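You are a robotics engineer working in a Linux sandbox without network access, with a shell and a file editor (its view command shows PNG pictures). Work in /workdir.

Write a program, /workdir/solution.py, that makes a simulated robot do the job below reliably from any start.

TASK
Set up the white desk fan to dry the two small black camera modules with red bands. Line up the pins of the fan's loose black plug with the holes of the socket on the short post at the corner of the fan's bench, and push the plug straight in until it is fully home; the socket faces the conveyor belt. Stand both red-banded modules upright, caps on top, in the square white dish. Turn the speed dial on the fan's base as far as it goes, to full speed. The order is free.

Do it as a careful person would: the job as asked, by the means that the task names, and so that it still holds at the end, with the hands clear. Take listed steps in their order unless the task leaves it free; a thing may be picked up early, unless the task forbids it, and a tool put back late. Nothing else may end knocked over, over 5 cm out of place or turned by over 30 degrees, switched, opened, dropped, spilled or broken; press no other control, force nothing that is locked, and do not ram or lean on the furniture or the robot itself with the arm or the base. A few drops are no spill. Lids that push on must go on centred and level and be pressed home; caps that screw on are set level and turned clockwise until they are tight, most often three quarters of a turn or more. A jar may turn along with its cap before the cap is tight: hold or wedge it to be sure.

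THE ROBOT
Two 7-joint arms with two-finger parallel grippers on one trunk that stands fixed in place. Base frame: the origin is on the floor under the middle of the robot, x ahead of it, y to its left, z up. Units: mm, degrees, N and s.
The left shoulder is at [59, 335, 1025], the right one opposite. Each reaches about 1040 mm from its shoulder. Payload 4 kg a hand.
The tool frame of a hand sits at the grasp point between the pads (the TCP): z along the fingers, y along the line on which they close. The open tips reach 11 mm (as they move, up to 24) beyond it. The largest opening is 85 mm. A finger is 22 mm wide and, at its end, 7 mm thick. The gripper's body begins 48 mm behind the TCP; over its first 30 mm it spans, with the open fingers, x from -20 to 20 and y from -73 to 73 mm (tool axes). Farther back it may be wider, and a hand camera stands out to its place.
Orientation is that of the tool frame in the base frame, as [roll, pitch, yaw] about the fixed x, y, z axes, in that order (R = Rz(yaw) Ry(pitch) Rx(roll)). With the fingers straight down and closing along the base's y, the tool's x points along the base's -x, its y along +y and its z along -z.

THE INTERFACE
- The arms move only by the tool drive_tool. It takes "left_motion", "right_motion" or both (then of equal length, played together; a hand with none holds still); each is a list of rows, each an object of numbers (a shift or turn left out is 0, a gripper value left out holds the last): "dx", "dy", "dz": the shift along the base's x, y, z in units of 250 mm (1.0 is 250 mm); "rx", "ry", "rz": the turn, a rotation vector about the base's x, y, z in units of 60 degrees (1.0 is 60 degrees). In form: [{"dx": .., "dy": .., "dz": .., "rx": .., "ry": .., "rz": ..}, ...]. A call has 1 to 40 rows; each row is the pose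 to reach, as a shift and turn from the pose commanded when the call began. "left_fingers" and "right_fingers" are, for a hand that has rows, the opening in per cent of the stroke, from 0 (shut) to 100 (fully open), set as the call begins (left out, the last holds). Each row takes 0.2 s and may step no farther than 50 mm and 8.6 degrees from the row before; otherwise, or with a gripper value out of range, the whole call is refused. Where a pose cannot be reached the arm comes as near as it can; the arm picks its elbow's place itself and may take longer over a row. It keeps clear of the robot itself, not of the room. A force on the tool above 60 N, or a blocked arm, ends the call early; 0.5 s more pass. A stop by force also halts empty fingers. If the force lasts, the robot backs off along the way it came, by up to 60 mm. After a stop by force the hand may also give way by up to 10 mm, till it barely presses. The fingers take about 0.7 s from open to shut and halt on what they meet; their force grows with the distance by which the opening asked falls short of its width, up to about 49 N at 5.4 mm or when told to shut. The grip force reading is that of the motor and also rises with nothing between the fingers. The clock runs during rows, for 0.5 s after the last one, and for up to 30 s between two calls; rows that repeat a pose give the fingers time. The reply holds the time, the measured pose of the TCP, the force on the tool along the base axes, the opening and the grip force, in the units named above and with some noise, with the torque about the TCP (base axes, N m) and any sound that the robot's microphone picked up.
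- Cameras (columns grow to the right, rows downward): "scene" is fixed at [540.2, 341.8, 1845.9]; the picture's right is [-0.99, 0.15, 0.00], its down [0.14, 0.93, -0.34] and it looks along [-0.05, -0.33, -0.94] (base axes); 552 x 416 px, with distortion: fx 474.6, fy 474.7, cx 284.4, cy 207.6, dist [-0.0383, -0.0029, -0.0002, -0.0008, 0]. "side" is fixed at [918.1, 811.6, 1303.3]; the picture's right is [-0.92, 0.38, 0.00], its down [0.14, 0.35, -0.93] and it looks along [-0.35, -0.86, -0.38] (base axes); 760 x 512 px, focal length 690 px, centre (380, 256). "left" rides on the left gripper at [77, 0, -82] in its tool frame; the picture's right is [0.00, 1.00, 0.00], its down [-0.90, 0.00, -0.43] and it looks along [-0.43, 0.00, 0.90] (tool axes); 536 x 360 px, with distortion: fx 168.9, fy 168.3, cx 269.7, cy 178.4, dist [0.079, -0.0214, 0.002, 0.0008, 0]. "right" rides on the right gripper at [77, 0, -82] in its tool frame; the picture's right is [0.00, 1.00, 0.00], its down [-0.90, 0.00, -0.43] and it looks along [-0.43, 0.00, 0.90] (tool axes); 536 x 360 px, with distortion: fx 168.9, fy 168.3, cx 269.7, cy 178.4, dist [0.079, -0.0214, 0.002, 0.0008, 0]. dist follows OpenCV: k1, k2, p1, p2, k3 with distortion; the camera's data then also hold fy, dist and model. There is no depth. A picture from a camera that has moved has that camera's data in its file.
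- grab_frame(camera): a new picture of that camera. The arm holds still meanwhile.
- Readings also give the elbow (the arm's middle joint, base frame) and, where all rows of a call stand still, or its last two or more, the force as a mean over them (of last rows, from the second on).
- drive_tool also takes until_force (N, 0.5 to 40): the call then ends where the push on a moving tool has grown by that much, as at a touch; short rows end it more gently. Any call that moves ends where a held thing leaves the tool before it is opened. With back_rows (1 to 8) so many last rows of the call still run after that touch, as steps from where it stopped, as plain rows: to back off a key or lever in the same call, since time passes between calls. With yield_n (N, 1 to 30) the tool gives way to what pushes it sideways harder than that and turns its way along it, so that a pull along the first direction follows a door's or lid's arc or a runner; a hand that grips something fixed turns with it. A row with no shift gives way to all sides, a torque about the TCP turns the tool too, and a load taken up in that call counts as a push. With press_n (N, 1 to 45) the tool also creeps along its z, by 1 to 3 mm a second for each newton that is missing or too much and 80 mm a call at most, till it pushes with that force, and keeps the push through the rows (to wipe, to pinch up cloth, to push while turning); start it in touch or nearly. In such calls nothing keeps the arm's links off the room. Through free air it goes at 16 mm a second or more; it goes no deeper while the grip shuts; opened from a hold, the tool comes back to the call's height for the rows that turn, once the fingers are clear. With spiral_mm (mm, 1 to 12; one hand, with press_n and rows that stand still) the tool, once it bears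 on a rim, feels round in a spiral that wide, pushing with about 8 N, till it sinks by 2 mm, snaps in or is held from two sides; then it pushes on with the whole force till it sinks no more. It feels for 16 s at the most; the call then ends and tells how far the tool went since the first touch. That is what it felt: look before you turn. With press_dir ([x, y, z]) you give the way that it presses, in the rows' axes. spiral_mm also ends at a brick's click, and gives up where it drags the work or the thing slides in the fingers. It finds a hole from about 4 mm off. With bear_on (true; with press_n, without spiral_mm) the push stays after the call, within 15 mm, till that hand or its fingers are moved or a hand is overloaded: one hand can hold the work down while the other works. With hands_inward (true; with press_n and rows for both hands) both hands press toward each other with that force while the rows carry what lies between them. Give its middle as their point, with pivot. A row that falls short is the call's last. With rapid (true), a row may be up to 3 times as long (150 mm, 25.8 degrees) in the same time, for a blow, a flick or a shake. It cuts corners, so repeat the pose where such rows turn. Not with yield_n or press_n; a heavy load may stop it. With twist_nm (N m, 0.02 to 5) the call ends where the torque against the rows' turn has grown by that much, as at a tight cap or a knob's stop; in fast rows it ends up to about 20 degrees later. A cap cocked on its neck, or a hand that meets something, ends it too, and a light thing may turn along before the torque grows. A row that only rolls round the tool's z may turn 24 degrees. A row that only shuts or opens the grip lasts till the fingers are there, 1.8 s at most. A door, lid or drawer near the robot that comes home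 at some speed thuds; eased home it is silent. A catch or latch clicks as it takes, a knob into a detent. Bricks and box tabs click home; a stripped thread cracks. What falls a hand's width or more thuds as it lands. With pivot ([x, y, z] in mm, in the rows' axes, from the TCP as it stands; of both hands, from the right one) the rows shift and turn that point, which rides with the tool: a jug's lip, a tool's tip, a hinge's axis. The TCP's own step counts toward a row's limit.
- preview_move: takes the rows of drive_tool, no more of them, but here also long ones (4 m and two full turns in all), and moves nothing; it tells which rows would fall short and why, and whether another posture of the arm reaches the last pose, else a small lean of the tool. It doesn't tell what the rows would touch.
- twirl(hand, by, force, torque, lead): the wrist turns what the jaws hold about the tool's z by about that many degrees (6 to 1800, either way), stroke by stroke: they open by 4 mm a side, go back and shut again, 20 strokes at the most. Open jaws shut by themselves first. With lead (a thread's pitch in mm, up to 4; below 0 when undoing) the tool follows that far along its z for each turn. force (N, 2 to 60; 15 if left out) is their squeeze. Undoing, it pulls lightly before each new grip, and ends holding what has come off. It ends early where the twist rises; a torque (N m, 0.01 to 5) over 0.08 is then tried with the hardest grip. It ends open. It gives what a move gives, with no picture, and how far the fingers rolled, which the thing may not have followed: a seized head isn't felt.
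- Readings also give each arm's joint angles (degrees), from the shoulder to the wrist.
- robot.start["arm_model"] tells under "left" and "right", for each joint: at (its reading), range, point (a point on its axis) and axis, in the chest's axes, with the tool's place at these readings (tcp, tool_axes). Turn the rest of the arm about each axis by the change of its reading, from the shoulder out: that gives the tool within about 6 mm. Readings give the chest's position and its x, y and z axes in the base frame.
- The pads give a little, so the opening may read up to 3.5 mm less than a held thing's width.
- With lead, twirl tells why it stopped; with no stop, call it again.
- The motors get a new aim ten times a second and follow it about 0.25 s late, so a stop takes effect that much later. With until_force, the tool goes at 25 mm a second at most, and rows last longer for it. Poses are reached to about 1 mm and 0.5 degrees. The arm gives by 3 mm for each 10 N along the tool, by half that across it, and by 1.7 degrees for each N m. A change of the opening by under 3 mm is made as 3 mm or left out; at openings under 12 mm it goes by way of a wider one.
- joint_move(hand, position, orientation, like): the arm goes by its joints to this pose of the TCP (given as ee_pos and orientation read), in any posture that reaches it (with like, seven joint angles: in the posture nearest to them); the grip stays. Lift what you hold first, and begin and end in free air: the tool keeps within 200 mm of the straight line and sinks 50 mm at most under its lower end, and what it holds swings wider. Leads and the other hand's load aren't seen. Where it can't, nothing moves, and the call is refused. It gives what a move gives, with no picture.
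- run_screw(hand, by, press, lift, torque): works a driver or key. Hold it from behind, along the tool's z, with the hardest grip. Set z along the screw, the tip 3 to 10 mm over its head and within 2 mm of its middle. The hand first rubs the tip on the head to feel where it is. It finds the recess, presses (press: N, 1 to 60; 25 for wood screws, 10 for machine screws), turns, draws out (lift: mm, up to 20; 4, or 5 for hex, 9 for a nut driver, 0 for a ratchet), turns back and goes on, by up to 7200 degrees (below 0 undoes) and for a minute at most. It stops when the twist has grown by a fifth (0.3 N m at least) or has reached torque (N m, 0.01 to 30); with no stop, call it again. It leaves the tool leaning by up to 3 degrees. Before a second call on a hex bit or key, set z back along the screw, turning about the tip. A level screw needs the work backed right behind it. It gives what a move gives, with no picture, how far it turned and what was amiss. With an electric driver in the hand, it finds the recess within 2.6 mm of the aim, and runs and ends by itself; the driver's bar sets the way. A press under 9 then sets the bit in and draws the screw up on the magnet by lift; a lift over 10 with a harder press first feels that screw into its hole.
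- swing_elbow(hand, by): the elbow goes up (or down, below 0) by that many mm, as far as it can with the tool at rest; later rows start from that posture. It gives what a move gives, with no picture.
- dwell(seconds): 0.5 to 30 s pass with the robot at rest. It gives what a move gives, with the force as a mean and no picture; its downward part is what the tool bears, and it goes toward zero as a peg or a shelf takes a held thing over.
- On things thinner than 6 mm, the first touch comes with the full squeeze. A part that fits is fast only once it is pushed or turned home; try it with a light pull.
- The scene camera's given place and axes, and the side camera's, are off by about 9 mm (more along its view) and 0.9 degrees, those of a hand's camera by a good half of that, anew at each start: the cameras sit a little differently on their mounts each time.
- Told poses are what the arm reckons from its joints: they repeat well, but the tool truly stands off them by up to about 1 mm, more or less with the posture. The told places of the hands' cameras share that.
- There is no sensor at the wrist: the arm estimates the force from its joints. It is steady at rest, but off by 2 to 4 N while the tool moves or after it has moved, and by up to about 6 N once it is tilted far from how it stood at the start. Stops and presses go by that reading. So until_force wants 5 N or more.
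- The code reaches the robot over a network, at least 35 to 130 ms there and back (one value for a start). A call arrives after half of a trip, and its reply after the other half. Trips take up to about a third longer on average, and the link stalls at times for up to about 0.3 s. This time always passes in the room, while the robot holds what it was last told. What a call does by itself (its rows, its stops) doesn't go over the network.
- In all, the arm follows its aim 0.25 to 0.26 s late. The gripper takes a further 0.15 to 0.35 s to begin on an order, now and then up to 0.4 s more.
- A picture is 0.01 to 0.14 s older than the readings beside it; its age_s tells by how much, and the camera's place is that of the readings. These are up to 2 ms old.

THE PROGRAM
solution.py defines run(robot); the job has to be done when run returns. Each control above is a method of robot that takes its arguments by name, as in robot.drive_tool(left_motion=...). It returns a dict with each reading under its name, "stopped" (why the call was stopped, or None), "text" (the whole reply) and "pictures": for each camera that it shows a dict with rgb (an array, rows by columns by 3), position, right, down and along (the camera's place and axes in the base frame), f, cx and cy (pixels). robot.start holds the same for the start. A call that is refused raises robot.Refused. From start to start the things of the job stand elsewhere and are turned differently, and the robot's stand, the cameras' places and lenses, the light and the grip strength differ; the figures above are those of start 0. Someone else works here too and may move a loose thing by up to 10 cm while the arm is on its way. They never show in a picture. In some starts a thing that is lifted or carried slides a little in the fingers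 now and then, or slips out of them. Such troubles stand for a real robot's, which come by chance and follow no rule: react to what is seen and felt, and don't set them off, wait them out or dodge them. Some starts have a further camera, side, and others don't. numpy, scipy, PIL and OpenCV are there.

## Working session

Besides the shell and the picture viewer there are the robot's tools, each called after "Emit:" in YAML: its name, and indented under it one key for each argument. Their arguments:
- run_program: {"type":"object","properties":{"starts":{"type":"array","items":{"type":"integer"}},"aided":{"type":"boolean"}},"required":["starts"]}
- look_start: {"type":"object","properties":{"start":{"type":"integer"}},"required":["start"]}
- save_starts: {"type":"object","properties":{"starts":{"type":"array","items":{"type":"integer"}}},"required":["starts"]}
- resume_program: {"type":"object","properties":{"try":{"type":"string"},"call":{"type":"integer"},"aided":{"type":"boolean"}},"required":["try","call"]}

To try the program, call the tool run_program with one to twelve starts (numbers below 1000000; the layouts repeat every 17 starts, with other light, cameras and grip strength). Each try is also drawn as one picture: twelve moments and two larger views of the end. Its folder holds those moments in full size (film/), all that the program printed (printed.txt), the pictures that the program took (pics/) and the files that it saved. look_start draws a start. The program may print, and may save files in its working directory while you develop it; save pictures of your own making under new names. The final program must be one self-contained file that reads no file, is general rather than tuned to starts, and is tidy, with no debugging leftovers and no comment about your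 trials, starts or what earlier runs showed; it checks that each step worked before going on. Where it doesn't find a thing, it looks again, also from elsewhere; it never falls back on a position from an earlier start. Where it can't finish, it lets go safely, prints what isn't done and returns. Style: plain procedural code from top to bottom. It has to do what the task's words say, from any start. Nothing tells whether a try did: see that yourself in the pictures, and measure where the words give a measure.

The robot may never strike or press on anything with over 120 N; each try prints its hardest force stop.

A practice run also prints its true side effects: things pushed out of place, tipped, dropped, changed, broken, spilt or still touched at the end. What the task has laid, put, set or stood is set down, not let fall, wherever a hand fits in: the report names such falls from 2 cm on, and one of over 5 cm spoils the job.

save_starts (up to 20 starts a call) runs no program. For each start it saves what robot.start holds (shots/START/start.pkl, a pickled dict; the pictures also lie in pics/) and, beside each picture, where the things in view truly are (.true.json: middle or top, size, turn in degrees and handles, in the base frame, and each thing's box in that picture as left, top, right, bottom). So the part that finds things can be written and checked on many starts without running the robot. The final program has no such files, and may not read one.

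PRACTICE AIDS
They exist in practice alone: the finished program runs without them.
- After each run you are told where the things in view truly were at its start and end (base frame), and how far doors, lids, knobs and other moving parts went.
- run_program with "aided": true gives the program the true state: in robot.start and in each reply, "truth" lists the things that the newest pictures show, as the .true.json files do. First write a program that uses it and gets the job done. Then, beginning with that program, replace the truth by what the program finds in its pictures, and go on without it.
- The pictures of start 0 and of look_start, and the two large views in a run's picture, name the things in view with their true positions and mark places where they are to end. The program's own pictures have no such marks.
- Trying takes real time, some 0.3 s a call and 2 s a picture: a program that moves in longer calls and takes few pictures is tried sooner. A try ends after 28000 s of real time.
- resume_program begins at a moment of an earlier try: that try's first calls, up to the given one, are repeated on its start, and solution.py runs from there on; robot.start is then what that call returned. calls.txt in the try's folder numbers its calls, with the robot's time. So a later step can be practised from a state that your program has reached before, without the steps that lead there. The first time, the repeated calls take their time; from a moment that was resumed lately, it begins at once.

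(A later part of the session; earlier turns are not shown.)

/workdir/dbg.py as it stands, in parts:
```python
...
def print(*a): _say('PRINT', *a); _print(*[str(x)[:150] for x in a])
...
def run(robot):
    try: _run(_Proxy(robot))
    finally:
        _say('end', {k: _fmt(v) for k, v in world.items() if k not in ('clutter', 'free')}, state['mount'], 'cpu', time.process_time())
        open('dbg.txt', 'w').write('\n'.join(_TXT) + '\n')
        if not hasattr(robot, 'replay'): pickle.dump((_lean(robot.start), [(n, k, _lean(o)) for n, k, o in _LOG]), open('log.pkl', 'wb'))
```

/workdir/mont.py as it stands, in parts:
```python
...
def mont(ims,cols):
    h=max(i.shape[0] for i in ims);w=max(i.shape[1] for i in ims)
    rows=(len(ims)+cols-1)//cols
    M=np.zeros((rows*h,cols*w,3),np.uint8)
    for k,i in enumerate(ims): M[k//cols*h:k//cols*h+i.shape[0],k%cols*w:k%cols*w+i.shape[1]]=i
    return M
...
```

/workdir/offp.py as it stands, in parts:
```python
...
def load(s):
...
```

Emit:
run_program:
  starts: [1,2,3,4,7,12,13,16]

```text
start 1: the program ran to its end; ended at 402 s after 190 calls; force stops 0; side effects: none; picture: runs/014_start1/film.png
truly, at the start (base frame, mm): desk fan plug middle [471.0, 127.0, 781.0], turned 100.0 degrees; socket middle [352.0, -1.0, 845.0], turned 135.0 degrees; red-banded reject module middle [636.0, 141.0, 770.0], turned 135.0 degrees; weighing dish top [863.0, 15.0, 763.0], turned 87.0 degrees; red-banded reject module middle [544.0, 191.0, 770.0], turned 135.0 degrees; desk fan speed dial middle [669.0, -133.0, 807.0], turned to 0.0 degrees (shut 0.0, open 120.0); desk fan vanes middle [643.0, -143.0, 1025.0], turned to -0.0 degrees (shut 0.0, open 180.0); desk fan middle [604.0, -157.0, 959.0],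 turned 110.0 degrees; round cap middle [544.0, 191.0, 777.0], turned 135.0 degrees; desk fan cord middle [549.0, 47.0, 768.0]; round cap middle [636.0, 141.0, 777.0], turned 135.0 degrees
truly, at the end (base frame, mm): desk fan plug middle [362.0, 8.0, 845.0], turned 135.0 degrees; socket middle [352.0, -1.0, 845.0], turned 135.0 degrees; red-banded reject module middle [848.0, 19.0, 774.0], turned 155.0 degrees; weighing dish top [863.0, 15.0, 763.0], turned 87.0 degrees; red-banded reject module middle [882.0, 2.0, 774.0], turned 135.0 degrees; desk fan speed dial middle [669.0, -133.0, 807.0], turned to 120.0 degrees (shut 0.0, open 120.0); desk fan middle [603.0, -157.0, 959.0], turned 110.0 degrees; desk fan cord middle [461.0, 0.0, 770.0]; desk fan vanes middle [642.0, -143.0, 1025.0], turned to 153056.8 degrees (shut 0.0, open 180.0); round cap middle [848.0, 19.0, 781.0], turned 155.0 degrees; weighing dish middle [863.0, 15.0, 780.0], turned 87.0 degrees; round cap middle [882.0, 2.0, 781.0], turned 135.0 degrees
truly, parts that move: desk fan speed dial turns from 0 (shut) to 120 (open) degrees: 0 at the start, 0 to 120 on the way, 120 at the end; desk fan vanes turns from 0 (shut) to 180 (open) degrees: -0 at the start, -0 to 153057 on the way, 153057 at the end; belt speed dial turns from 0 (shut) to 180 (open) degrees: 0 at the start, 0 to 0 on the way, 0 at the end; belt main switch turns from 0 (shut) to 90 (open) degrees: 0 at the start, 0 to 0 on the way, 0 at the end; emergency stop knob slides from 0 (shut) to 7 (open) mm: 0 at the start, 0 to 0 on the way, 0 at the end
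short [ 0.3 -0.2 -0.5] True
more [ 0.4 -0.2 -3.6] [24.8 40.8  4.2]
after [ 0.4 -0.2 -3.6]
All done.

start 2: the program ran to its end; ended at 424 s after 200 calls; force stops 0; side effects: none; picture: runs/014_start2/film.png
truly, at the start (base frame, mm): desk fan plug middle [567.0, 129.0, 781.0], turned -47.0 degrees; socket middle [423.0, -1.0, 845.0], turned 135.0 degrees; red-banded reject module middle [707.0, 141.0, 770.0], turned 135.0 degrees; weighing dish top [855.0, 32.0, 763.0], turned 0.0 degrees; red-banded reject module middle [615.0, 191.0, 770.0], turned 135.0 degrees; desk fan speed dial middle [740.0, -133.0, 807.0], turned to 0.0 degrees (shut 0.0, open 120.0); desk fan vanes middle [713.0, -143.0, 1025.0], turned to -0.0 degrees (shut 0.0, open 180.0); desk fan middle [674.0, -157.0, 959.0], turned 110.0 degrees
truly, at the end (base frame, mm): desk fan plug middle [432.0, 8.0, 845.0], turned 135.0 degrees; socket middle [423.0, -1.0, 845.0], turned 135.0 degrees; red-banded reject module middle [842.0, 34.0, 774.0], turned 155.0 degrees; weighing dish top [855.0, 32.0, 763.0], turned 0.0 degrees; red-banded reject module middle [875.0, 15.0, 774.0], turned 155.0 degrees; desk fan speed dial middle [740.0, -133.0, 807.0], turned to 120.0 degrees (shut 0.0, open 120.0); desk fan middle [674.0, -157.0, 959.0], turned 110.0 degrees; desk fan cord middle [526.0, -21.0, 791.0]; round cap middle [842.0, 34.0, 781.0], turned 155.0 degrees; weighing dish middle [855.0, 32.0, 780.0], turned 0.0 degrees; round cap middle [875.0, 15.0, 781.0], turned 155.0 degrees; desk fan vanes middle [713.0, -143.0, 1025.0], turned to 150662.7 degrees (shut 0.0, open 180.0)
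truly, parts that move: desk fan speed dial turns from 0 (shut) to 120 (open) degrees: 0 at the start, 0 to 120 on the way, 120 at the end; desk fan vanes turns from 0 (shut) to 180 (open) degrees: -0 at the start, -0 to 150663 on the way, 150663 at the end; belt speed dial turns from 0 (shut) to 180 (open) degrees: 0 at the start, 0 to 0 on the way, 0 at the end; tester hood turns from 0 (shut) to 105 (open) degrees: -0 at the start, -0 to -0 on the way, -0 at the end; emergency stop knob slides from 0 (shut) to 7 (open) mm: 0 at the start, 0 to 0 on the way, 0 at the end
short [-0.3  0.5  0.7] True
more [ 0.5  0.8 -0.1] [31.  32.8  3.3]
after [ 0.5  0.7 -0.2]
All done.

start 3: the program ran to its end; ended at 169 s after 104 calls; force stops 0; side effects: none; picture: runs/014_start3/film.png
truly, at the start (base frame, mm): desk fan plug middle [494.0, 99.0, 779.0], turned -100.0 degrees; socket middle [352.0, -1.0, 845.0], turned 135.0 degrees; red-banded reject module middle [636.0, 141.0, 770.0], turned 135.0 degrees; weighing dish top [830.0, 6.0, 763.0], turned 118.0 degrees; red-banded reject module middle [544.0, 191.0, 770.0], turned 135.0 degrees; desk fan speed dial middle [669.0, -133.0, 807.0], turned to 0.0 degrees (shut 0.0, open 120.0); desk fan vanes middle [643.0, -143.0, 1025.0], turned to -0.0 degrees (shut 0.0, open 180.0); desk fan middle [604.0, -157.0, 959.0], turned 110.0 degrees; round cap middle [544.0, 191.0, 777.0], turned 135.0 degrees; desk fan cord middle [482.0, 28.0, 773.0]; round cap middle [636.0, 141.0, 777.0], turned 135.0 degrees
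truly, at the end (base frame, mm): desk fan plug middle [494.0, 99.0, 779.0], turned -100.0 degrees; socket middle [352.0, -1.0, 845.0], turned 135.0 degrees; red-banded reject module middle [636.0, 141.0, 770.0], turned 135.0 degrees; weighing dish top [830.0, 6.0, 763.0], turned 118.0 degrees; red-banded reject module middle [544.0, 191.0, 770.0], turned 135.0 degrees; desk fan speed dial middle [669.0, -133.0, 807.0], turned to 0.0 degrees (shut 0.0, open 120.0); weighing dish middle [830.0, 6.0, 780.0], turned 118.0 degrees; round cap middle [636.0, 141.0, 777.0], turned 135.0 degrees; round cap middle [544.0, 191.0, 777.0], turned 135.0 degrees; module tester plug middle [1023.0, 408.0, 845.0], turned 135.0 degrees; desk fan vanes middle [643.0, -143.0, 1025.0], turned to -0.0 degrees (shut 0.0, open 180.0); desk fan cord middle [482.0, 28.0, 773.0]; desk fan middle [604.0, -157.0, 959.0], turned 110.0 degrees; module tester cord middle [1086.0, 419.0, 772.0]
truly, parts that move: desk fan speed dial turns from 0 (shut) to 120 (open) degrees: 0 at the start, 0 to 0 on the way, 0 at the end; desk fan vanes turns from 0 (shut) to 180 (open) degrees: -0 at the start, -0 to -0 on the way, -0 at the end; belt speed dial turns from 0 (shut) to 180 (open) degrees: 0 at the start, 0 to 0 on the way, 0 at the end; belt main switch turns from 0 (shut) to 90 (open) degrees: 0 at the start, 0 to 0 on the way, 0 at the end; belt stop button slides from 0 (shut) to 4 (open) mm: -0 at the start, -0 to -0 on the way, -0 at the end; emergency stop knob slides from 0 (shut) to 7 (open) mm: 0 at the start, 0 to 0 on the way, 0 at the end
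find_fan_and_socket: the fan's dial was not found
find_fan_and_socket: the fan's dial was not found
find_fan_and_socket: the fan's dial was not found
Not done: the two modules standing in the dish; the plug fully home in the socket; the dial at full speed

start 4: the program ran to its end; ended at 1130 s after 497 calls; force stops 0; side effects: none; picture: runs/014_start4/film.png
truly, at the start (base frame, mm): desk fan plug middle [724.0, 90.0, 778.0], turned -159.0 degrees; socket middle [352.0, -1.0, 845.0], turned 135.0 degrees; red-banded reject module middle [636.0, 141.0, 770.0], turned 135.0 degrees; weighing dish top [882.0, -59.0, 763.0], turned -152.0 degrees; red-banded reject module middle [544.0, 191.0, 770.0], turned 135.0 degrees; desk fan speed dial middle [669.0, -133.0, 807.0], turned to 0.0 degrees (shut 0.0, open 120.0); desk fan vanes middle [643.0, -143.0, 1025.0], turned to -0.0 degrees (shut 0.0, open 180.0); round cap middle [544.0, 191.0, 777.0], turned 135.0 degrees; desk fan middle [604.0, -157.0, 959.0], turned 110.0 degrees; round cap middle [636.0, 141.0, 777.0], turned 135.0 degrees
truly, at the end (base frame, mm): desk fan plug middle [362.0, 8.0, 845.0], turned 135.0 degrees; socket middle [352.0, -1.0, 845.0], turned 135.0 degrees; red-banded reject module middle [881.0, -47.0, 774.0], turned 154.0 degrees; weighing dish top [882.0, -59.0, 763.0], turned -152.0 degrees; red-banded reject module middle [910.0, -71.0, 774.0], turned 155.0 degrees; desk fan speed dial middle [669.0, -133.0, 807.0], turned to 120.0 degrees (shut 0.0, open 120.0); desk fan middle [603.0, -157.0, 959.0], turned 110.0 degrees; desk fan cord middle [473.0, 5.0, 772.0]; desk fan vanes middle [643.0, -143.0, 1025.0], turned to 153954.1 degrees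 (shut 0.0, open 180.0); round cap middle [881.0, -47.0, 781.0], turned 154.0 degrees; weighing dish middle [882.0, -59.0, 780.0], turned -152.0 degrees; round cap middle [910.0, -71.0, 781.0], turned 155.0 degrees
truly, parts that move: desk fan speed dial turns from 0 (shut) to 120 (open) degrees: 0 at the start, 0 to 120 on the way, 120 at the end; desk fan vanes turns from 0 (shut) to 180 (open) degrees: -0 at the start, -0 to 153954 on the way, 153954 at the end; belt speed dial turns from 0 (shut) to 180 (open) degrees: 0 at the start, 0 to 0 on the way, 0 at the end; emergency stop knob slides from 0 (shut) to 7 (open) mm: 0 at the start, 0 to 0 on the way, 0 at the end; belt main switch turns from 0 (shut) to 90 (open) degrees: 0 at the start, 0 to 0 on the way, 0 at the end
short [0.5 0.  0.1] True
more [ 0.7  0.1 -0.7] [25.1 37.8  6.3]
after [ 0.5  0.2 -0.7]
plug_in: it found no way there; nothing moved
plug_in: the plug has moved
plug_in: the hand cannot get at the plug
plug_in: the hand cannot get at the plug
plug_in: the plug was not found
plug_in: the plug was not found
Not done: the plug fully home in the socket

start 7: the program ran to its end; ended at 174 s after 103 calls; force stops 0; side effects: none; picture: runs/014_start7/film.png
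truly, at the start (base frame, mm): desk fan plug middle [709.0, 100.0, 780.0], turned 68.0 degrees; socket middle [387.0, 34.0, 845.0], turned 135.0 degrees; red-banded reject module middle [672.0, 177.0, 770.0], turned 135.0 degrees; weighing dish top [990.0, -17.0, 763.0], turned 115.0 degrees; red-banded reject module middle [580.0, 226.0, 770.0], turned 135.0 degrees; desk fan speed dial middle [705.0, -98.0, 807.0], turned to 0.0 degrees (shut 0.0, open 120.0); desk fan vanes middle [678.0, -108.0, 1025.0], turned to -0.0 degrees (shut 0.0, open 180.0); desk fan middle [639.0, -122.0, 959.0], turned 110.0 degrees
truly, at the end (base frame, mm): desk fan plug middle [709.0, 100.0, 780.0], turned 68.0 degrees; socket middle [387.0, 34.0, 845.0], turned 135.0 degrees; red-banded reject module middle [672.0, 177.0, 770.0], turned 135.0 degrees; weighing dish top [990.0, -17.0, 763.0], turned 115.0 degrees; red-banded reject module middle [580.0, 226.0, 770.0], turned 135.0 degrees; desk fan speed dial middle [705.0, -98.0, 807.0], turned to 0.0 degrees (shut 0.0, open 120.0); weighing dish middle [990.0, -17.0, 780.0], turned 115.0 degrees; desk fan cord middle [669.0, 29.0, 767.0]; round cap middle [672.0, 177.0, 777.0], turned 135.0 degrees; desk fan vanes middle [678.0, -108.0, 1025.0], turned to -0.0 degrees (shut 0.0, open 180.0); desk fan middle [639.0, -122.0, 959.0], turned 110.0 degrees; dirty cardboard pad middle [1124.0, -191.0, 971.0], turned 136.0 degrees; cardboard pad middle [1130.0, -191.0, 964.0], turned 139.0 degrees; small foam tray middle [1136.0, -206.0, 902.0], turned 139.0 degrees; small foam tray middle [1142.0, -197.0, 949.0], turned 138.0 degrees; small foam tray middle [1133.0, -211.0, 880.0], turned 140.0 degrees
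truly, parts that move: desk fan speed dial turns from 0 (shut) to 120 (open) degrees: 0 at the start, 0 to 0 on the way, 0 at the end; desk fan vanes turns from 0 (shut) to 180 (open) degrees: -0 at the start, -0 to -0 on the way, -0 at the end; belt speed dial turns from 0 (shut) to 180 (open) degrees: 0 at the start, 0 to 0 on the way, 0 at the end
find_fan_and_socket: the fan's dial was not found
find_fan_and_socket: the fan's dial was not found
find_fan_and_socket: the fan's dial was not found
Not done: the two modules standing in the dish; the plug fully home in the socket; the dial at full speed

start 12: the program ran to its end; ended at 558 s after 269 calls; force stops 0; side effects: none; picture: runs/014_start12/film.png
truly, at the start (base frame, mm): desk fan plug middle [429.0, -18.0, 781.0], turned 166.0 degrees; socket middle [352.0, -1.0, 845.0], turned 135.0 degrees; red-banded reject module middle [636.0, 141.0, 770.0], turned 135.0 degrees; weighing dish top [878.0, -26.0, 763.0], turned 143.0 degrees; red-banded reject module middle [544.0, 191.0, 770.0], turned 135.0 degrees; desk fan speed dial middle [669.0, -133.0, 807.0], turned to 0.0 degrees (shut 0.0, open 120.0); desk fan vanes middle [643.0, -143.0, 1025.0], turned to -0.0 degrees (shut 0.0, open 180.0); desk fan middle [604.0, -157.0, 959.0], turned 110.0 degrees; round cap middle [544.0, 191.0, 777.0], turned 135.0 degrees; desk fan cord middle [498.0, 22.0, 771.0]; round cap middle [636.0, 141.0, 777.0], turned 135.0 degrees
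truly, at the end (base frame, mm): desk fan plug middle [429.0, -18.0, 781.0], turned 166.0 degrees; socket middle [352.0, -1.0, 845.0], turned 135.0 degrees; red-banded reject module middle [901.0, -44.0, 774.0], turned 155.0 degrees; weighing dish top [878.0, -26.0, 763.0], turned 143.0 degrees; red-banded reject module middle [865.0, -16.0, 774.0], turned 135.0 degrees; desk fan speed dial middle [669.0, -132.0, 807.0], turned to 119.9 degrees (shut 0.0, open 120.0); desk fan cord middle [498.0, 23.0, 771.0]; desk fan middle [603.0, -157.0, 959.0], turned 110.0 degrees; desk fan vanes middle [642.0, -142.0, 1025.0], turned to 0.0 degrees (shut 0.0, open 180.0); round cap middle [865.0, -16.0, 781.0], turned 135.0 degrees; weighing dish middle [878.0, -26.0, 780.0], turned 143.0 degrees; round cap middle [901.0, -44.0, 781.0], turned 155.0 degrees
truly, parts that move: desk fan speed dial turns from 0 (shut) to 120 (open) degrees: 0 at the start, 0 to 119.9 on the way, 119.9 at the end; desk fan vanes turns from 0 (shut) to 180 (open) degrees: -0 at the start, -0 to -0 on the way, 0 at the end; belt speed dial turns from 0 (shut) to 180 (open) degrees: 0 at the start, 0 to 0 on the way, 0 at the end; belt main switch turns from 0 (shut) to 90 (open) degrees: 0 at the start, 0 to 0 on the way, 0 at the end; emergency stop knob slides from 0 (shut) to 7 (open) mm: 0 at the start, 0 to 0 on the way, 0 at the end
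plug_in: it found no way there; nothing moved
plug_in: it found no way there; nothing moved
plug_in: it found no way there; nothing moved
plug_in: it found no way there; nothing moved
plug_in: it found no way there; nothing moved
plug_in: it found no way there; nothing moved
Not done: the plug fully home in the socket

start 13: the program ran to its end; ended at 496 s after 231 calls; force stops 1, the hardest at 60 N; side effects: none; picture: runs/014_start13/film.png
truly, at the start (base frame, mm): desk fan plug middle [487.0, 166.0, 781.0], turned 70.0 degrees; socket middle [387.0, 34.0, 845.0], turned 135.0 degrees; red-banded reject module middle [672.0, 177.0, 770.0], turned 135.0 degrees; weighing dish top [999.0, -39.0, 763.0], turned 121.0 degrees; red-banded reject module middle [580.0, 226.0, 770.0], turned 135.0 degrees; desk fan speed dial middle [705.0, -98.0, 807.0], turned to 0.0 degrees (shut 0.0, open 120.0); desk fan vanes middle [678.0, -108.0, 1025.0], turned to -0.0 degrees (shut 0.0, open 180.0); desk fan middle [639.0, -122.0, 959.0], turned 110.0 degrees; round cap middle [580.0, 226.0, 777.0], turned 135.0 degrees; desk fan cord middle [547.0, 73.0, 788.0]
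truly, at the end (base frame, mm): desk fan plug middle [397.0, 43.0, 845.0], turned 135.0 degrees; socket middle [387.0, 34.0, 845.0], turned 135.0 degrees; red-banded reject module middle [1005.0, -15.0, 774.0], turned 173.0 degrees; weighing dish top [999.0, -39.0, 763.0], turned 121.0 degrees; red-banded reject module middle [962.0, -29.0, 774.0], turned 151.0 degrees; desk fan speed dial middle [685.0, -54.0, 807.0], turned to 120.0 degrees (shut 0.0, open 120.0); desk fan cord middle [464.0, 15.0, 785.0]; desk fan middle [631.0, -99.0, 959.0], turned 130.0 degrees; desk fan vanes middle [663.0, -72.0, 1025.0], turned to 163163.9 degrees (shut 0.0, open 180.0); round cap middle [962.0, -29.0, 781.0], turned 151.0 degrees; round cap middle [1005.0, -15.0, 781.0], turned 173.0 degrees; weighing dish middle [999.0, -39.0, 780.0], turned 121.0 degrees
truly, parts that move: desk fan speed dial turns from 0 (shut) to 120 (open) degrees: 0 at the start, 0 to 120 on the way, 120 at the end; desk fan vanes turns from 0 (shut) to 180 (open) degrees: -0 at the start, -1 to 163164 on the way, 163164 at the end; belt speed dial turns from 0 (shut) to 180 (open) degrees: 0 at the start, 0 to 0 on the way, 0 at the end; belt main switch turns from 0 (shut) to 90 (open) degrees: 0 at the start, 0 to 0 on the way, 0 at the end; tester hood turns from 0 (shut) to 105 (open) degrees: -0 at the start, -0 to -0 on the way, -0 at the end; emergency stop knob slides from 0 (shut) to 7 (open) mm: 0 at the start, 0 to 0 on the way, 0 at the end
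find_fan_and_socket: the arm was stopped on its way
short [-0.3 -0.7  0.3] True
more [-0.2 -0.6 -0.3] [26.4 37.8  1.3]
after [-0.3 -0.6 -0.4]
All done.

start 16: the program ran to its end; ended at 497 s after 225 calls; force stops 0; side effects: none; picture: runs/014_start16/film.png
truly, at the start (base frame, mm): desk fan plug middle [724.0, 64.0, 781.0], turned 7.0 degrees; socket middle [352.0, -1.0, 845.0], turned 135.0 degrees; red-banded reject module middle [636.0, 141.0, 770.0], turned 135.0 degrees; weighing dish top [914.0, -26.0, 763.0], turned 35.0 degrees; red-banded reject module middle [544.0, 191.0, 770.0], turned 135.0 degrees; desk fan speed dial middle [669.0, -133.0, 807.0], turned to 0.0 degrees (shut 0.0, open 120.0); desk fan vanes middle [643.0, -143.0, 1025.0], turned to -0.0 degrees (shut 0.0, open 180.0); desk fan middle [604.0, -157.0, 959.0], turned 110.0 degrees
truly, at the end (base frame, mm): desk fan plug middle [362.0, 8.0, 845.0], turned 135.0 degrees; socket middle [352.0, -1.0, 845.0], turned 135.0 degrees; red-banded reject module middle [914.0, -23.0, 774.0], turned 155.0 degrees; weighing dish top [914.0, -26.0, 763.0], turned 35.0 degrees; red-banded reject module middle [947.0, -35.0, 774.0], turned 172.0 degrees; desk fan speed dial middle [669.0, -133.0, 807.0], turned to 120.0 degrees (shut 0.0, open 120.0); desk fan middle [604.0, -157.0, 959.0], turned 110.0 degrees; desk fan cord middle [462.0, 0.0, 770.0]; desk fan vanes middle [643.0, -143.0, 1025.0], turned to 151733.8 degrees (shut 0.0, open 180.0); round cap middle [914.0, -23.0, 781.0], turned 155.0 degrees; weighing dish middle [914.0, -26.0, 780.0], turned 35.0 degrees; round cap middle [947.0, -35.0, 781.0], turned 172.0 degrees
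truly, parts that move: desk fan speed dial turns from 0 (shut) to 120 (open) degrees: 0 at the start, 0 to 120 on the way, 120 at the end; desk fan vanes turns from 0 (shut) to 180 (open) degrees: -0 at the start, -0 to 151734 on the way, 151734 at the end; belt speed dial turns from 0 (shut) to 180 (open) degrees: 0 at the start, 0 to 0 on the way, 0 at the end; belt main switch turns from 0 (shut) to 90 (open) degrees: 0 at the start, 0 to 0 on the way, 0 at the end; belt stop button slides from 0 (shut) to 4 (open) mm: -0 at the start, -0 to -0 on the way, -0 at the end; emergency stop knob slides from 0 (shut) to 7 (open) mm: 0 at the start, 0 to 0 on the way, 0 at the end; belt start button slides from 0 (shut) to 4 (open) mm: -0 at the start, -0 to -0 on the way, -0 at the end
short [-0.3  0.7  0.2] True
more [-0.2  0.9 -0.4] [24.  39.1  6.5]
after [-0.2  0.9 -0.4]
All done.
```

```bash
cd /workdir; for s in 3 7; do echo == $s; cut -c1-200 runs/014_start$s/dbg.txt | head -30; done; echo == 13; head -20 runs/014_start13/dbg.txt | cut -c1-220; echo == 12;  grep -A12 stand_modules runs/014_start12/dbg.txt | cut -c1-200; echo == 4; grep -A24 stand_modules runs/014_start4/dbg.txt | cut -c1-200; ls runs/014_start3
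```

```text
== 3
4 t=7 find_fan [ 606.  -161.2] 
4 t=7 calibrate 1 
6 t=10 calibrate 1 
8 t=13 calibrate 2 
11 t=17 calibrate 3 
13 t=20 calibrate 4 
15 t=23 calibrate 5 
18 t=27 calibrate 6 
26 t=44 find_fan [849.5  13.8] 
32 t=53 find_fan [859.2 -27.8] 
32 t=53 fit_knob None [0.62]
37 t=62 find_fan [836.  -34.5] 
37 t=62 PRINT find_fan_and_socket: the fan's dial was not found
40 t=66 find_fan [ 609.6 -152.5] 
42 t=69 calibrate 1 
44 t=73 calibrate 2 
46 t=77 calibrate 3 
48 t=80 calibrate 4 
50 t=83 calibrate 5 
53 t=87 calibrate 6 
59 t=96 find_fan [851.2  15.2] 
65 t=106 find_fan [856.6 -24.5] 
70 t=114 find_fan [836.1 -32.4] 
70 t=114 fit_knob None [0.64]
70 t=114 PRINT find_fan_and_socket: the fan's dial was not found
73 t=119 find_fan [ 609.3 -153.7] 
75 t=122 calibrate 1 
77 t=126 calibrate 2 
79 t=130 calibrate 3 
81 t=133 calibrate 4 
== 7
4 t=8 find_fan [ 641.7 -125.6] 
4 t=8 calibrate 1 
6 t=10 calibrate 1 
9 t=15 calibrate 2 
12 t=20 calibrate 3 
14 t=23 calibrate 4 
16 t=26 calibrate 5 
19 t=29 calibrate 6 
26 t=45 find_fan [1042.9  -34.9] 
26 t=45 fit_knob None [0.38]
26 t=45 fit_knob None [0.38]
32 t=57 find_fan [1012.1  -51.9] 
32 t=57 fit_knob None [0.32]
32 t=57 fit_knob None [0.54]
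37 t=64 find_fan [1024.8  -45.2] 
37 t=64 fit_knob None [0.41]
37 t=64 fit_knob None [0.35]
37 t=64 fit_knob None [0.55]
37 t=64 fit_knob None [0.37]
37 t=64 PRINT find_fan_and_socket: the fan's dial was not found
41 t=72 find_fan [ 643.2 -119.7] 
43 t=74 calibrate 1 
45 t=78 calibrate 2 
47 t=81 calibrate 3 
49 t=84 calibrate 4 
51 t=87 calibrate 5 
54 t=91 calibrate 6 
59 t=99 find_fan [1039.4  -32.7] 
59 t=99 fit_knob None [0.42]
59 t=99 fit_knob None [0.42]
== 13
4 t=6 find_fan [ 647.6 -122.4] 
4 t=6 calibrate 1 
6 t=9 calibrate 1 
9 t=14 calibrate 2 
12 t=19 calibrate 3 
14 t=22 calibrate 4 
16 t=25 calibrate 5 
19 t=28 calibrate 6 
26 t=44 find_fan [1046.6  -51.9] 
26 t=44 fit_knob None [0.49]
26 t=44 fit_knob None [0.51]
32 t=58 find_fan [ 675.5 -456.5] 
33 t=58 joint_move STOP stopped (left hand): the force on the tool passed its limit at 60 N (the readings are  [ 777.4 -147.6  897.3] [ 4.9  2.5 -3.4] 85.1
33 t=60 PRINT find_fan_and_socket: the arm was stopped on its way
37 t=68 find_fan [ 638.3 -110.4] 
39 t=71 calibrate 1 
41 t=74 calibrate 2 
43 t=78 calibrate 3 
45 t=81 calibrate 4 
47 t=84 calibrate 5 
== 12
101 t=217 stand_modules None 
109 t=233 fit_dish None 
109 t=233 fit_dish [880.6 -29.2  53. ] 
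109 t=233 plug_places [[428. -21.], [827.  54.], [794.   6.], [884. -27.]] 
115 t=248 fit_plug <[430.  -15.  791.4] yaw -195 z [0.09, 0.2, 0.98]> (([0.05]), [(-0.14182985829859263)])
117 t=251 REFUSED joint_move it found no way there; nothing moved
117 t=251 PRINT plug_in: it found no way there; nothing moved
130 t=275 fit_dish None 
130 t=275 fit_dish None 
130 t=275 fit_dish [879.9 -29.   53.5] 
130 t=275 plug_places [[428. -21.], [827.  51.], [794.   6.], [890. -33.]] 
136 t=289 fit_plug <[430.1 -15.  791.4] yaw -195 z [0.07, 0.2, 0.98]> (([0.05]), [(-0.004439389445224151)])
138 t=292 REFUSED joint_move it found no way there; nothing moved
== 4
102 t=225 stand_modules None 
112 t=244 fit_dish None 
112 t=244 fit_dish [885.9 -57.   28.5] 
112 t=244 plug_places [[725.  96.], [890. -45.], [818.   9.], [857.  30.], [1007.  -93.]] 
117 t=254 fit_plug <[722.5  94.9 786.7] yaw -159 z [-0.18, 0.46, 0.87]> (([0.03]), [(-0.600290030596625)])
126 t=273 fit_plug <[722.5  95.1 786.3] yaw -158 z [-0.19, 0.5, 0.85]> (([0.04]), [(-0.5240054545946577)])
126 t=273 yaw_to_socket 293.79506466131244 
126 t=273 plan_plugging False 
126 t=273 yaw_to_socket 293.79506466131244 
126 t=273 plan_relay True 
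131 t=290 still_there True [0.04]
133 t=296 pick_up False 
141 t=312 drive_tool STOP stopped in row 8 (left hand): the force on the tool changed by as much as was asked;   [477.5 181.2 803. ] [-3.  -6.4  3.3] 36.9
141 t=314 lower_to 0.6828374511532047 
144 t=321 relay [470.  180.  786.8] 
155 t=350 fit_plug <[473.5 156.6 781.9] yaw -242 z [0.36, -0.41, -0.84]> (([0.09]), [(2.4247274416920845)])
162 t=368 fit_plug <[472.4 156.3 786. ] yaw -246 z [-0.0, -0.48, -0.88]> (([0.06]), [(6.357340970975429)])
162 t=368 yaw_to_socket 21.762209854197636 
162 t=368 plan_plugging False 
162 t=368 yaw_to_socket 21.762209854197636 
162 t=368 plan_relay True 
167 t=379 still_there True [0.09]
169 t=385 pick_up False 
173 t=390 drive_tool STOP stopped in row 6 (left hand): the force on the tool changed by as much as was asked;   [470.7 119.3 801.3] [-1.4  3.2  1.8] 36.4
174 t=391 drive_tool STOP stopped in row 3 (left hand): the force on the tool changed by as much as was asked;   [470.8 119.5 801.2] [-1.6  3.6  1.8] 36.4
calls.txt
dbg.txt
film
film.png
pics
printed.txt
solution.py
```

```bash
cd /workdir && sed -i "s/if not hasattr(robot, 'replay'): /if '_REPLAY' not in globals(): /" dbg.py; ls runs/014_start4/pics | grep png | tr '\n' ' '; echo; cat runs/014_start4/pics/0*5_left.json | head -c 600; echo; grep -n grab runs/014_start4/calls.txt | head -8; sed -n 115,118p runs/014_start12/calls.txt; cat mont.py; grep -A60 "^174 t=391" runs/014_start4/dbg.txt | cut -c1-170
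```

```text
000_left.png 000_right.png 000_scene.png 000_side.png 005_left.png 007_left.png 011_left.png 015_left.png 017_left.png 020_left.png 023_left.png 027_left.png 034_left.png 038_left.png 042_left.png 045_left.png 048_left.png 052_left.png 056_left.png 061_left.png 065_left.png 072_left.png 076_left.png 083_left.png 090_left.png 096_left.png 105_left.png 108_left.png 111_left.png 117_left.png 127_left.png 129_left.png 134_left.png 137_left.png 140_left.png 143_left.png 146_left.png 149_left.png 156_left.png 162_left.png 184_left.png 189_left.png 195_left.png 197_left.png 203_left.png 217_left.png 221_left.png 227_left.png 233_left.png 236_left.png 244_left.png 247_left.png 257_left.png 260_left.png 263_left.png 265_left.png 269_left.png 272_left.png 275_left.png 279_left.png 281_left.png 284_left.png 288_left.png 291_left.png 294_left.png 297_left.png 300_left.png 303_left.png 305_left.png 308_left.png 312_left.png 315_left.png 318_left.png 321_left.png 324_left.png 330_left.png 333_left.png 336_left.png 338_left.png 341_left.png 345_left.png 347_left.png 350_left.png 353_left.png 356_left.png 359_left.png 364_left.png 367_left.png 369_left.png 371_left.png 374_left.png 377_left.png 381_left.png 384_left.png 387_left.png 391_left.png 394_left.png 397_left.png 401_left.png 403_left.png 406_left.png 409_left.png 412_left.png 415_left.png 419_left.png 422_left.png 425_left.png 428_left.png 433_left.png 436_left.png 439_left.png 442_left.png 445_left.png 448_left.png 450_left.png 453_left.png 456_left.png 459_left.png 462_left.png 467_left.png 470_left.png 473_left.png 476_left.png 478_left.png 481_left.png 484_left.png 488_left.png 491_left.png 494_left.png 497_left.png 500_left.png 503_left.png 506_left.png 508_left.png 513_left.png 518_left.png 521_left.png 551_left.png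 553_left.png 
{"position": [637.0, 389.0, 1065.7], "right": [-0.9961, 0.0884, -0.0013], "down": [0.0757, 0.8447, -0.5298], "along": [-0.0457, -0.5279, -0.8481], "f": 168.9, "cx": 269.7, "cy": 178.4, "fy": 168.3, "dist": [0.079, -0.0214, 0.002, 0.0008, 0], "model": "radial", "age_s": 0.023}{"position": [440.9, 86.5, 945.8], "right": [-0.7105, 0.7037, 0.0014], "down": [0.4698, 0.4758, -0.7436], "along": [-0.5239, -0.5277, -0.6686], "f": 168.9, "cx": 269.7, "cy": 178.4, "fy": 168.3, "dist": [0.079, -0.0214, 0.002, 0.0008, 0], "model": "radial", "age_s": 0.038}{"position": [636.5, 388.9, 1066.0], "right": [-0.9
4:4 6.0 s grab_frame
6:6 9.4 s grab_frame
9:9 13.8 s grab_frame
12:12 18.9 s grab_frame
14:14 22.1 s grab_frame
16:16 25.0 s grab_frame
19:19 28.9 s grab_frame
22:22 33.5 s grab_frame
115 248.0 s grab_frame
116 251.1 s joint_move
117 252.8 s drive_tool
118 254.7 s joint_move
import pickle,cv2,numpy as np,sys
def mont(ims,cols):
    h=max(i.shape[0] for i in ims);w=max(i.shape[1] for i in ims)
    rows=(len(ims)+cols-1)//cols
    M=np.zeros((rows*h,cols*w,3),np.uint8)
    for k,i in enumerate(ims): M[k//cols*h:k//cols*h+i.shape[0],k%cols*w:k%cols*w+i.shape[1]]=i
    return M
if __name__=='__main__':
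  for cam in ['scene','side','left']:
    for a,b in[(0,9),(9,17)]:
        ims=[]
        for s in range(a,b):
            d=pickle.load(open(f'shots/{s}/start.pkl','rb'))
            if cam in d['pictures']:
                i=d['pictures'][cam]['rgb'][:,:,::-1].copy();cv2.putText(i,str(s),(5,25),0,0.8,(0,255,255),2);ims.append(i)
        cv2.imwrite(f'v/{cam}_{a}.png',mont(ims,3))
174 t=391 drive_tool STOP stopped in row 3 (left hand): the force on the tool changed by as much as was asked;   [470.8 119.5 801.2] [-1.6  3.6  1.8] 36.4
174 t=393 lower_to 7.558997759118711 
177 t=399 relay [473.  120.  779.6] 
184 t=417 fit_plug <[476.4 122.8 789.1] yaw -224 z [0.25, 0.25, 0.94]> (([0.03]), [(-0.3279085246726936)])
194 t=446 fit_plug <[476.5 122.8 788.9] yaw -224 z [0.25, 0.27, 0.93]> (([0.03]), [(-0.4429883496399043)])
194 t=446 yaw_to_socket -0.3488097701464312 
194 t=446 plan_plugging True 
197 t=460 still_there True [0.04]
199 t=467 pick_up False 
205 t=473 drive_tool STOP stopped in row 3 (left hand): it sank and bears again, or is held from two sides; the ['the left tool went since the first touch: [-9.8, -9.2, 0
205 t=487 push_in [0.5 0.  0.1] 
205 t=487 PRINT short [0.5 0.  0.1] True
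206 t=490 PRINT more [ 0.7  0.1 -0.7] [25.1 37.8  6.3]
208 t=493 PRINT after [ 0.5  0.2 -0.7]
213 t=504 REFUSED joint_move it found no way there; nothing moved
213 t=504 PRINT plug_in: it found no way there; nothing moved
222 t=518 fit_dish [886.  -57.6  28.6] 
222 t=518 plug_places [[890. -45.], [815.   6.], [857.  30.], [338.  27.], [1010.  -93.]] 
227 t=529 fit_plug None (([0.14]), [(0.01910683443418293)])
233 t=544 fit_plug <[869.8 -23.1 791.2] yaw -162 z [-0.4, 0.18, 0.9]> (([0.14]), [(0.018374359767904025)])
238 t=556 fit_plug <[886.2 -50.4 791.5] yaw -143 z [0.37, 0.91, 0.19]> (([0.11]), [(-0.05238235932654334)])
238 t=556 yaw_to_socket 279.0842118580396 
238 t=556 plan_plugging False 
238 t=556 yaw_to_socket 279.0842118580396 
238 t=556 plan_relay True 
241 t=564 still_there False [0.47]
241 t=564 PRINT plug_in: the plug has moved
251 t=583 fit_dish [886.2 -57.6  28.6] 
251 t=583 plug_places [[890. -45.], [809.   3.], [860.  30.], [338.  27.], [1010.  -93.]] 
256 t=595 fit_plug <[891.9 -48.6 791.7] yaw 33 z [-0.44, -0.3, 0.85]> (([0.13]), [(0.050025002003849295)])
261 t=605 fit_plug None (([0.15]), [(-0.0298433034485015)])
267 t=620 fit_plug None (([0.3]), [(0.42341060844762524)])
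273 t=634 fit_plug <[885.8 -26.9 791.4] yaw -241 z [0.15, -0.51, 0.85]> (([0.]), [(-0.1486266859802754)])
279 t=649 fit_plug <[889.6 -51.  784.1] yaw 87 z [-0.76, -0.49, 0.44]> (([0.13]), [(0.2072604570977319)])
279 t=649 yaw_to_socket 48.48514076205606 
279 t=649 plan_plugging False 
279 t=649 yaw_to_socket 48.48514076205606 
279 t=649 plan_relay False 
279 t=649 PRINT plug_in: the hand cannot get at the plug
290 t=670 fit_dish [885.8 -57.4  28.3] 
290 t=670 plug_places [[893. -48.], [809.   3.], [857.  30.], [1007.  -93.], [338.  27.]] 
295 t=681 fit_plug <[892.2 -49.2 791. ] yaw 34 z [-0.49, -0.34, 0.8]> (([0.13]), [(0.06077644393860737)])
300 t=691 fit_plug None (([0.16]), [(-0.023732990915050323)])
306 t=706 fit_plug <[870.6 -28.5 792.1] yaw -12 z [-0.09, -0.06, 0.99]> (([0.]), [(0.10937987131524096)])
312 t=722 fit_plug <[887.9 -49.2 784.2] yaw 41 z [-0.7, -0.5, 0.51]> (([0.12]), [(0.014033012573918313)])
312 t=722 yaw_to_socket 94.57351690324435 
312 t=722 plan_plugging False 
312 t=722 yaw_to_socket 94.57351690324435 
312 t=722 plan_relay False 
312 t=722 PRINT plug_in: the hand cannot get at the plug
321 t=740 fit_dish [886.1 -57.3  28.7] 
321 t=740 plug_places [[890. -45.], [809.   3.], [860.  30.], [338.  27.], [1010.  -93.]] 
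326 t=750 fit_plug None (([0.14]), [(0.3421930009179732)])
332 t=766 fit_plug None (([0.24]), [(0.06471941743393472)])
338 t=779 fit_plug None (([0.47]), [(0.22727333514683323)])
348 t=803 fit_dish [885.5 -58.1  27.6] 
348 t=803 plug_places [[ 938. -234.], [ 950. -267.], [ 773. -450.], [887. -45.], [803.  -3.]] 
351 t=811 fit_plug None (([0.42]), [(0.010598556516356439)])
351 t=811 fit_plug None 
351 t=811 fit_plug None 
359 t=828 fit_dish None 
```

```bash
cd /workdir && cat > pv.py <<'EOF'
import sys,glob,cv2,numpy as np
from mont import mont
def pics(run):
    g=[int(l.split()[0]) for l in open(f'runs/{run}/calls.txt') if 'grab_frame' in l]
    return dict(zip(g,[f for f in sorted(glob.glob(f'runs/{run}/pics/*_left.png'),key=lambda f:int(f.split('/')[-1].split('_')[0]))][1:]))
if __name__=='__main__':
    run,a,b=sys.argv[1],int(sys.argv[2]),int(sys.argv[3]);w=int(sys.argv[4]) if len(sys.argv)>4 else 0
    ims=[]
    for c,f in pics(run).items():
        if a<=c<=b:
            i=cv2.imread(f)
            if w: i=cv2.resize(i[max(0,178-w//2):178+w//2,268-w//2:268+w//2],(330,330),interpolation=cv2.INTER_CUBIC)
            else: i=cv2.resize(i,None,fx=.8,fy=.8,interpolation=cv2.INTER_AREA)
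            i=(255*(i/255.)**.7).astype(np.uint8);cv2.putText(i,str(c),(3,16),0,.6,(0,255,255),2);ims.append(i)
    cv2.imwrite('v/c.png',mont(ims,4 if w else 3))
EOF
python pv.py 014_start4 117 194 200
```

```text
(no output)
```

View /workdir/v/c.png

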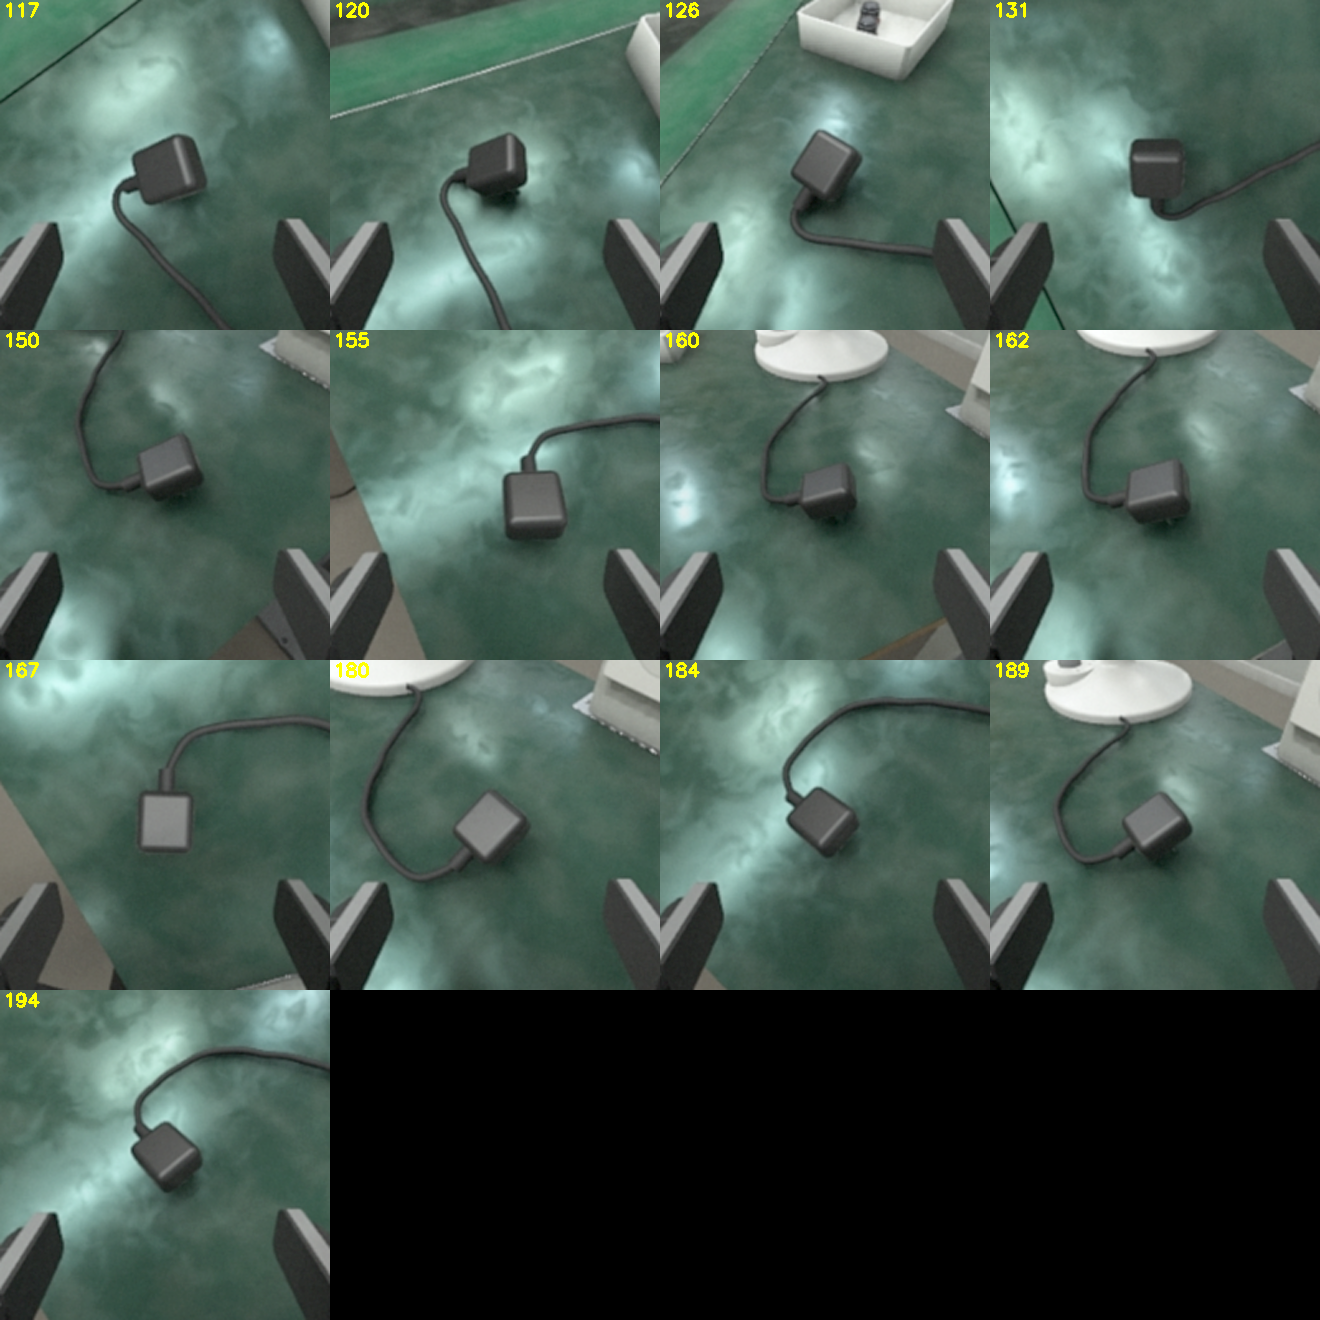

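```bash
cd /workdir && python - <<'EOF'
import cv2,json,numpy as np
from mont import mont
ims=[cv2.imread(f) for f in ['runs/014_start12/film/'+sorted(__import__('os').listdir('runs/014_start12/film'))[k] for k in (3,8)]]
print(sorted(__import__('os').listdir('runs/014_start12/film')),ims[0].shape)
ims=[(255*(cv2.resize(i,None,fx=1.2,fy=1.2)/255.)**.6).astype(np.uint8) for i in ims]
cv2.imwrite('v/c.png',mont(ims,2))
c=json.load(open('start0/pics/000_side.json'))
def ray(c,u,v): return np.array(c['right'])*(u-c['cx'])/c['f']+np.array(c['down'])*(v-c['cy'])/c['f']+c['along']
for u,v in[(703,310),(678,310),(730,312),(470,240),(548,258),(755,352),(640,330)]:
    r=ray(c,u,v);print(u,v,np.round(c['position']+r*(758-c['position'][2])/r[2]))
EOF
```

```text
['00_0s.png', '01_25s.png', '02_52s.png', '03_78s.png', '04_106s.png', '05_138s.png', '06_187s.png', '07_238s.png', '08_294s.png', '09_368s.png', '10_456s.png', '11_558s.png'] (400, 640, 3)
703 310 [-21.  23. 758.]
678 310 [ 20.   6. 758.]
730 312 [-59.  47. 758.]
470 240 [ 187. -437.  758.]
548 258 [  89. -282.  758.]
755 352 [ 18. 165. 758.]
640 330 [133.  39. 758.]
```

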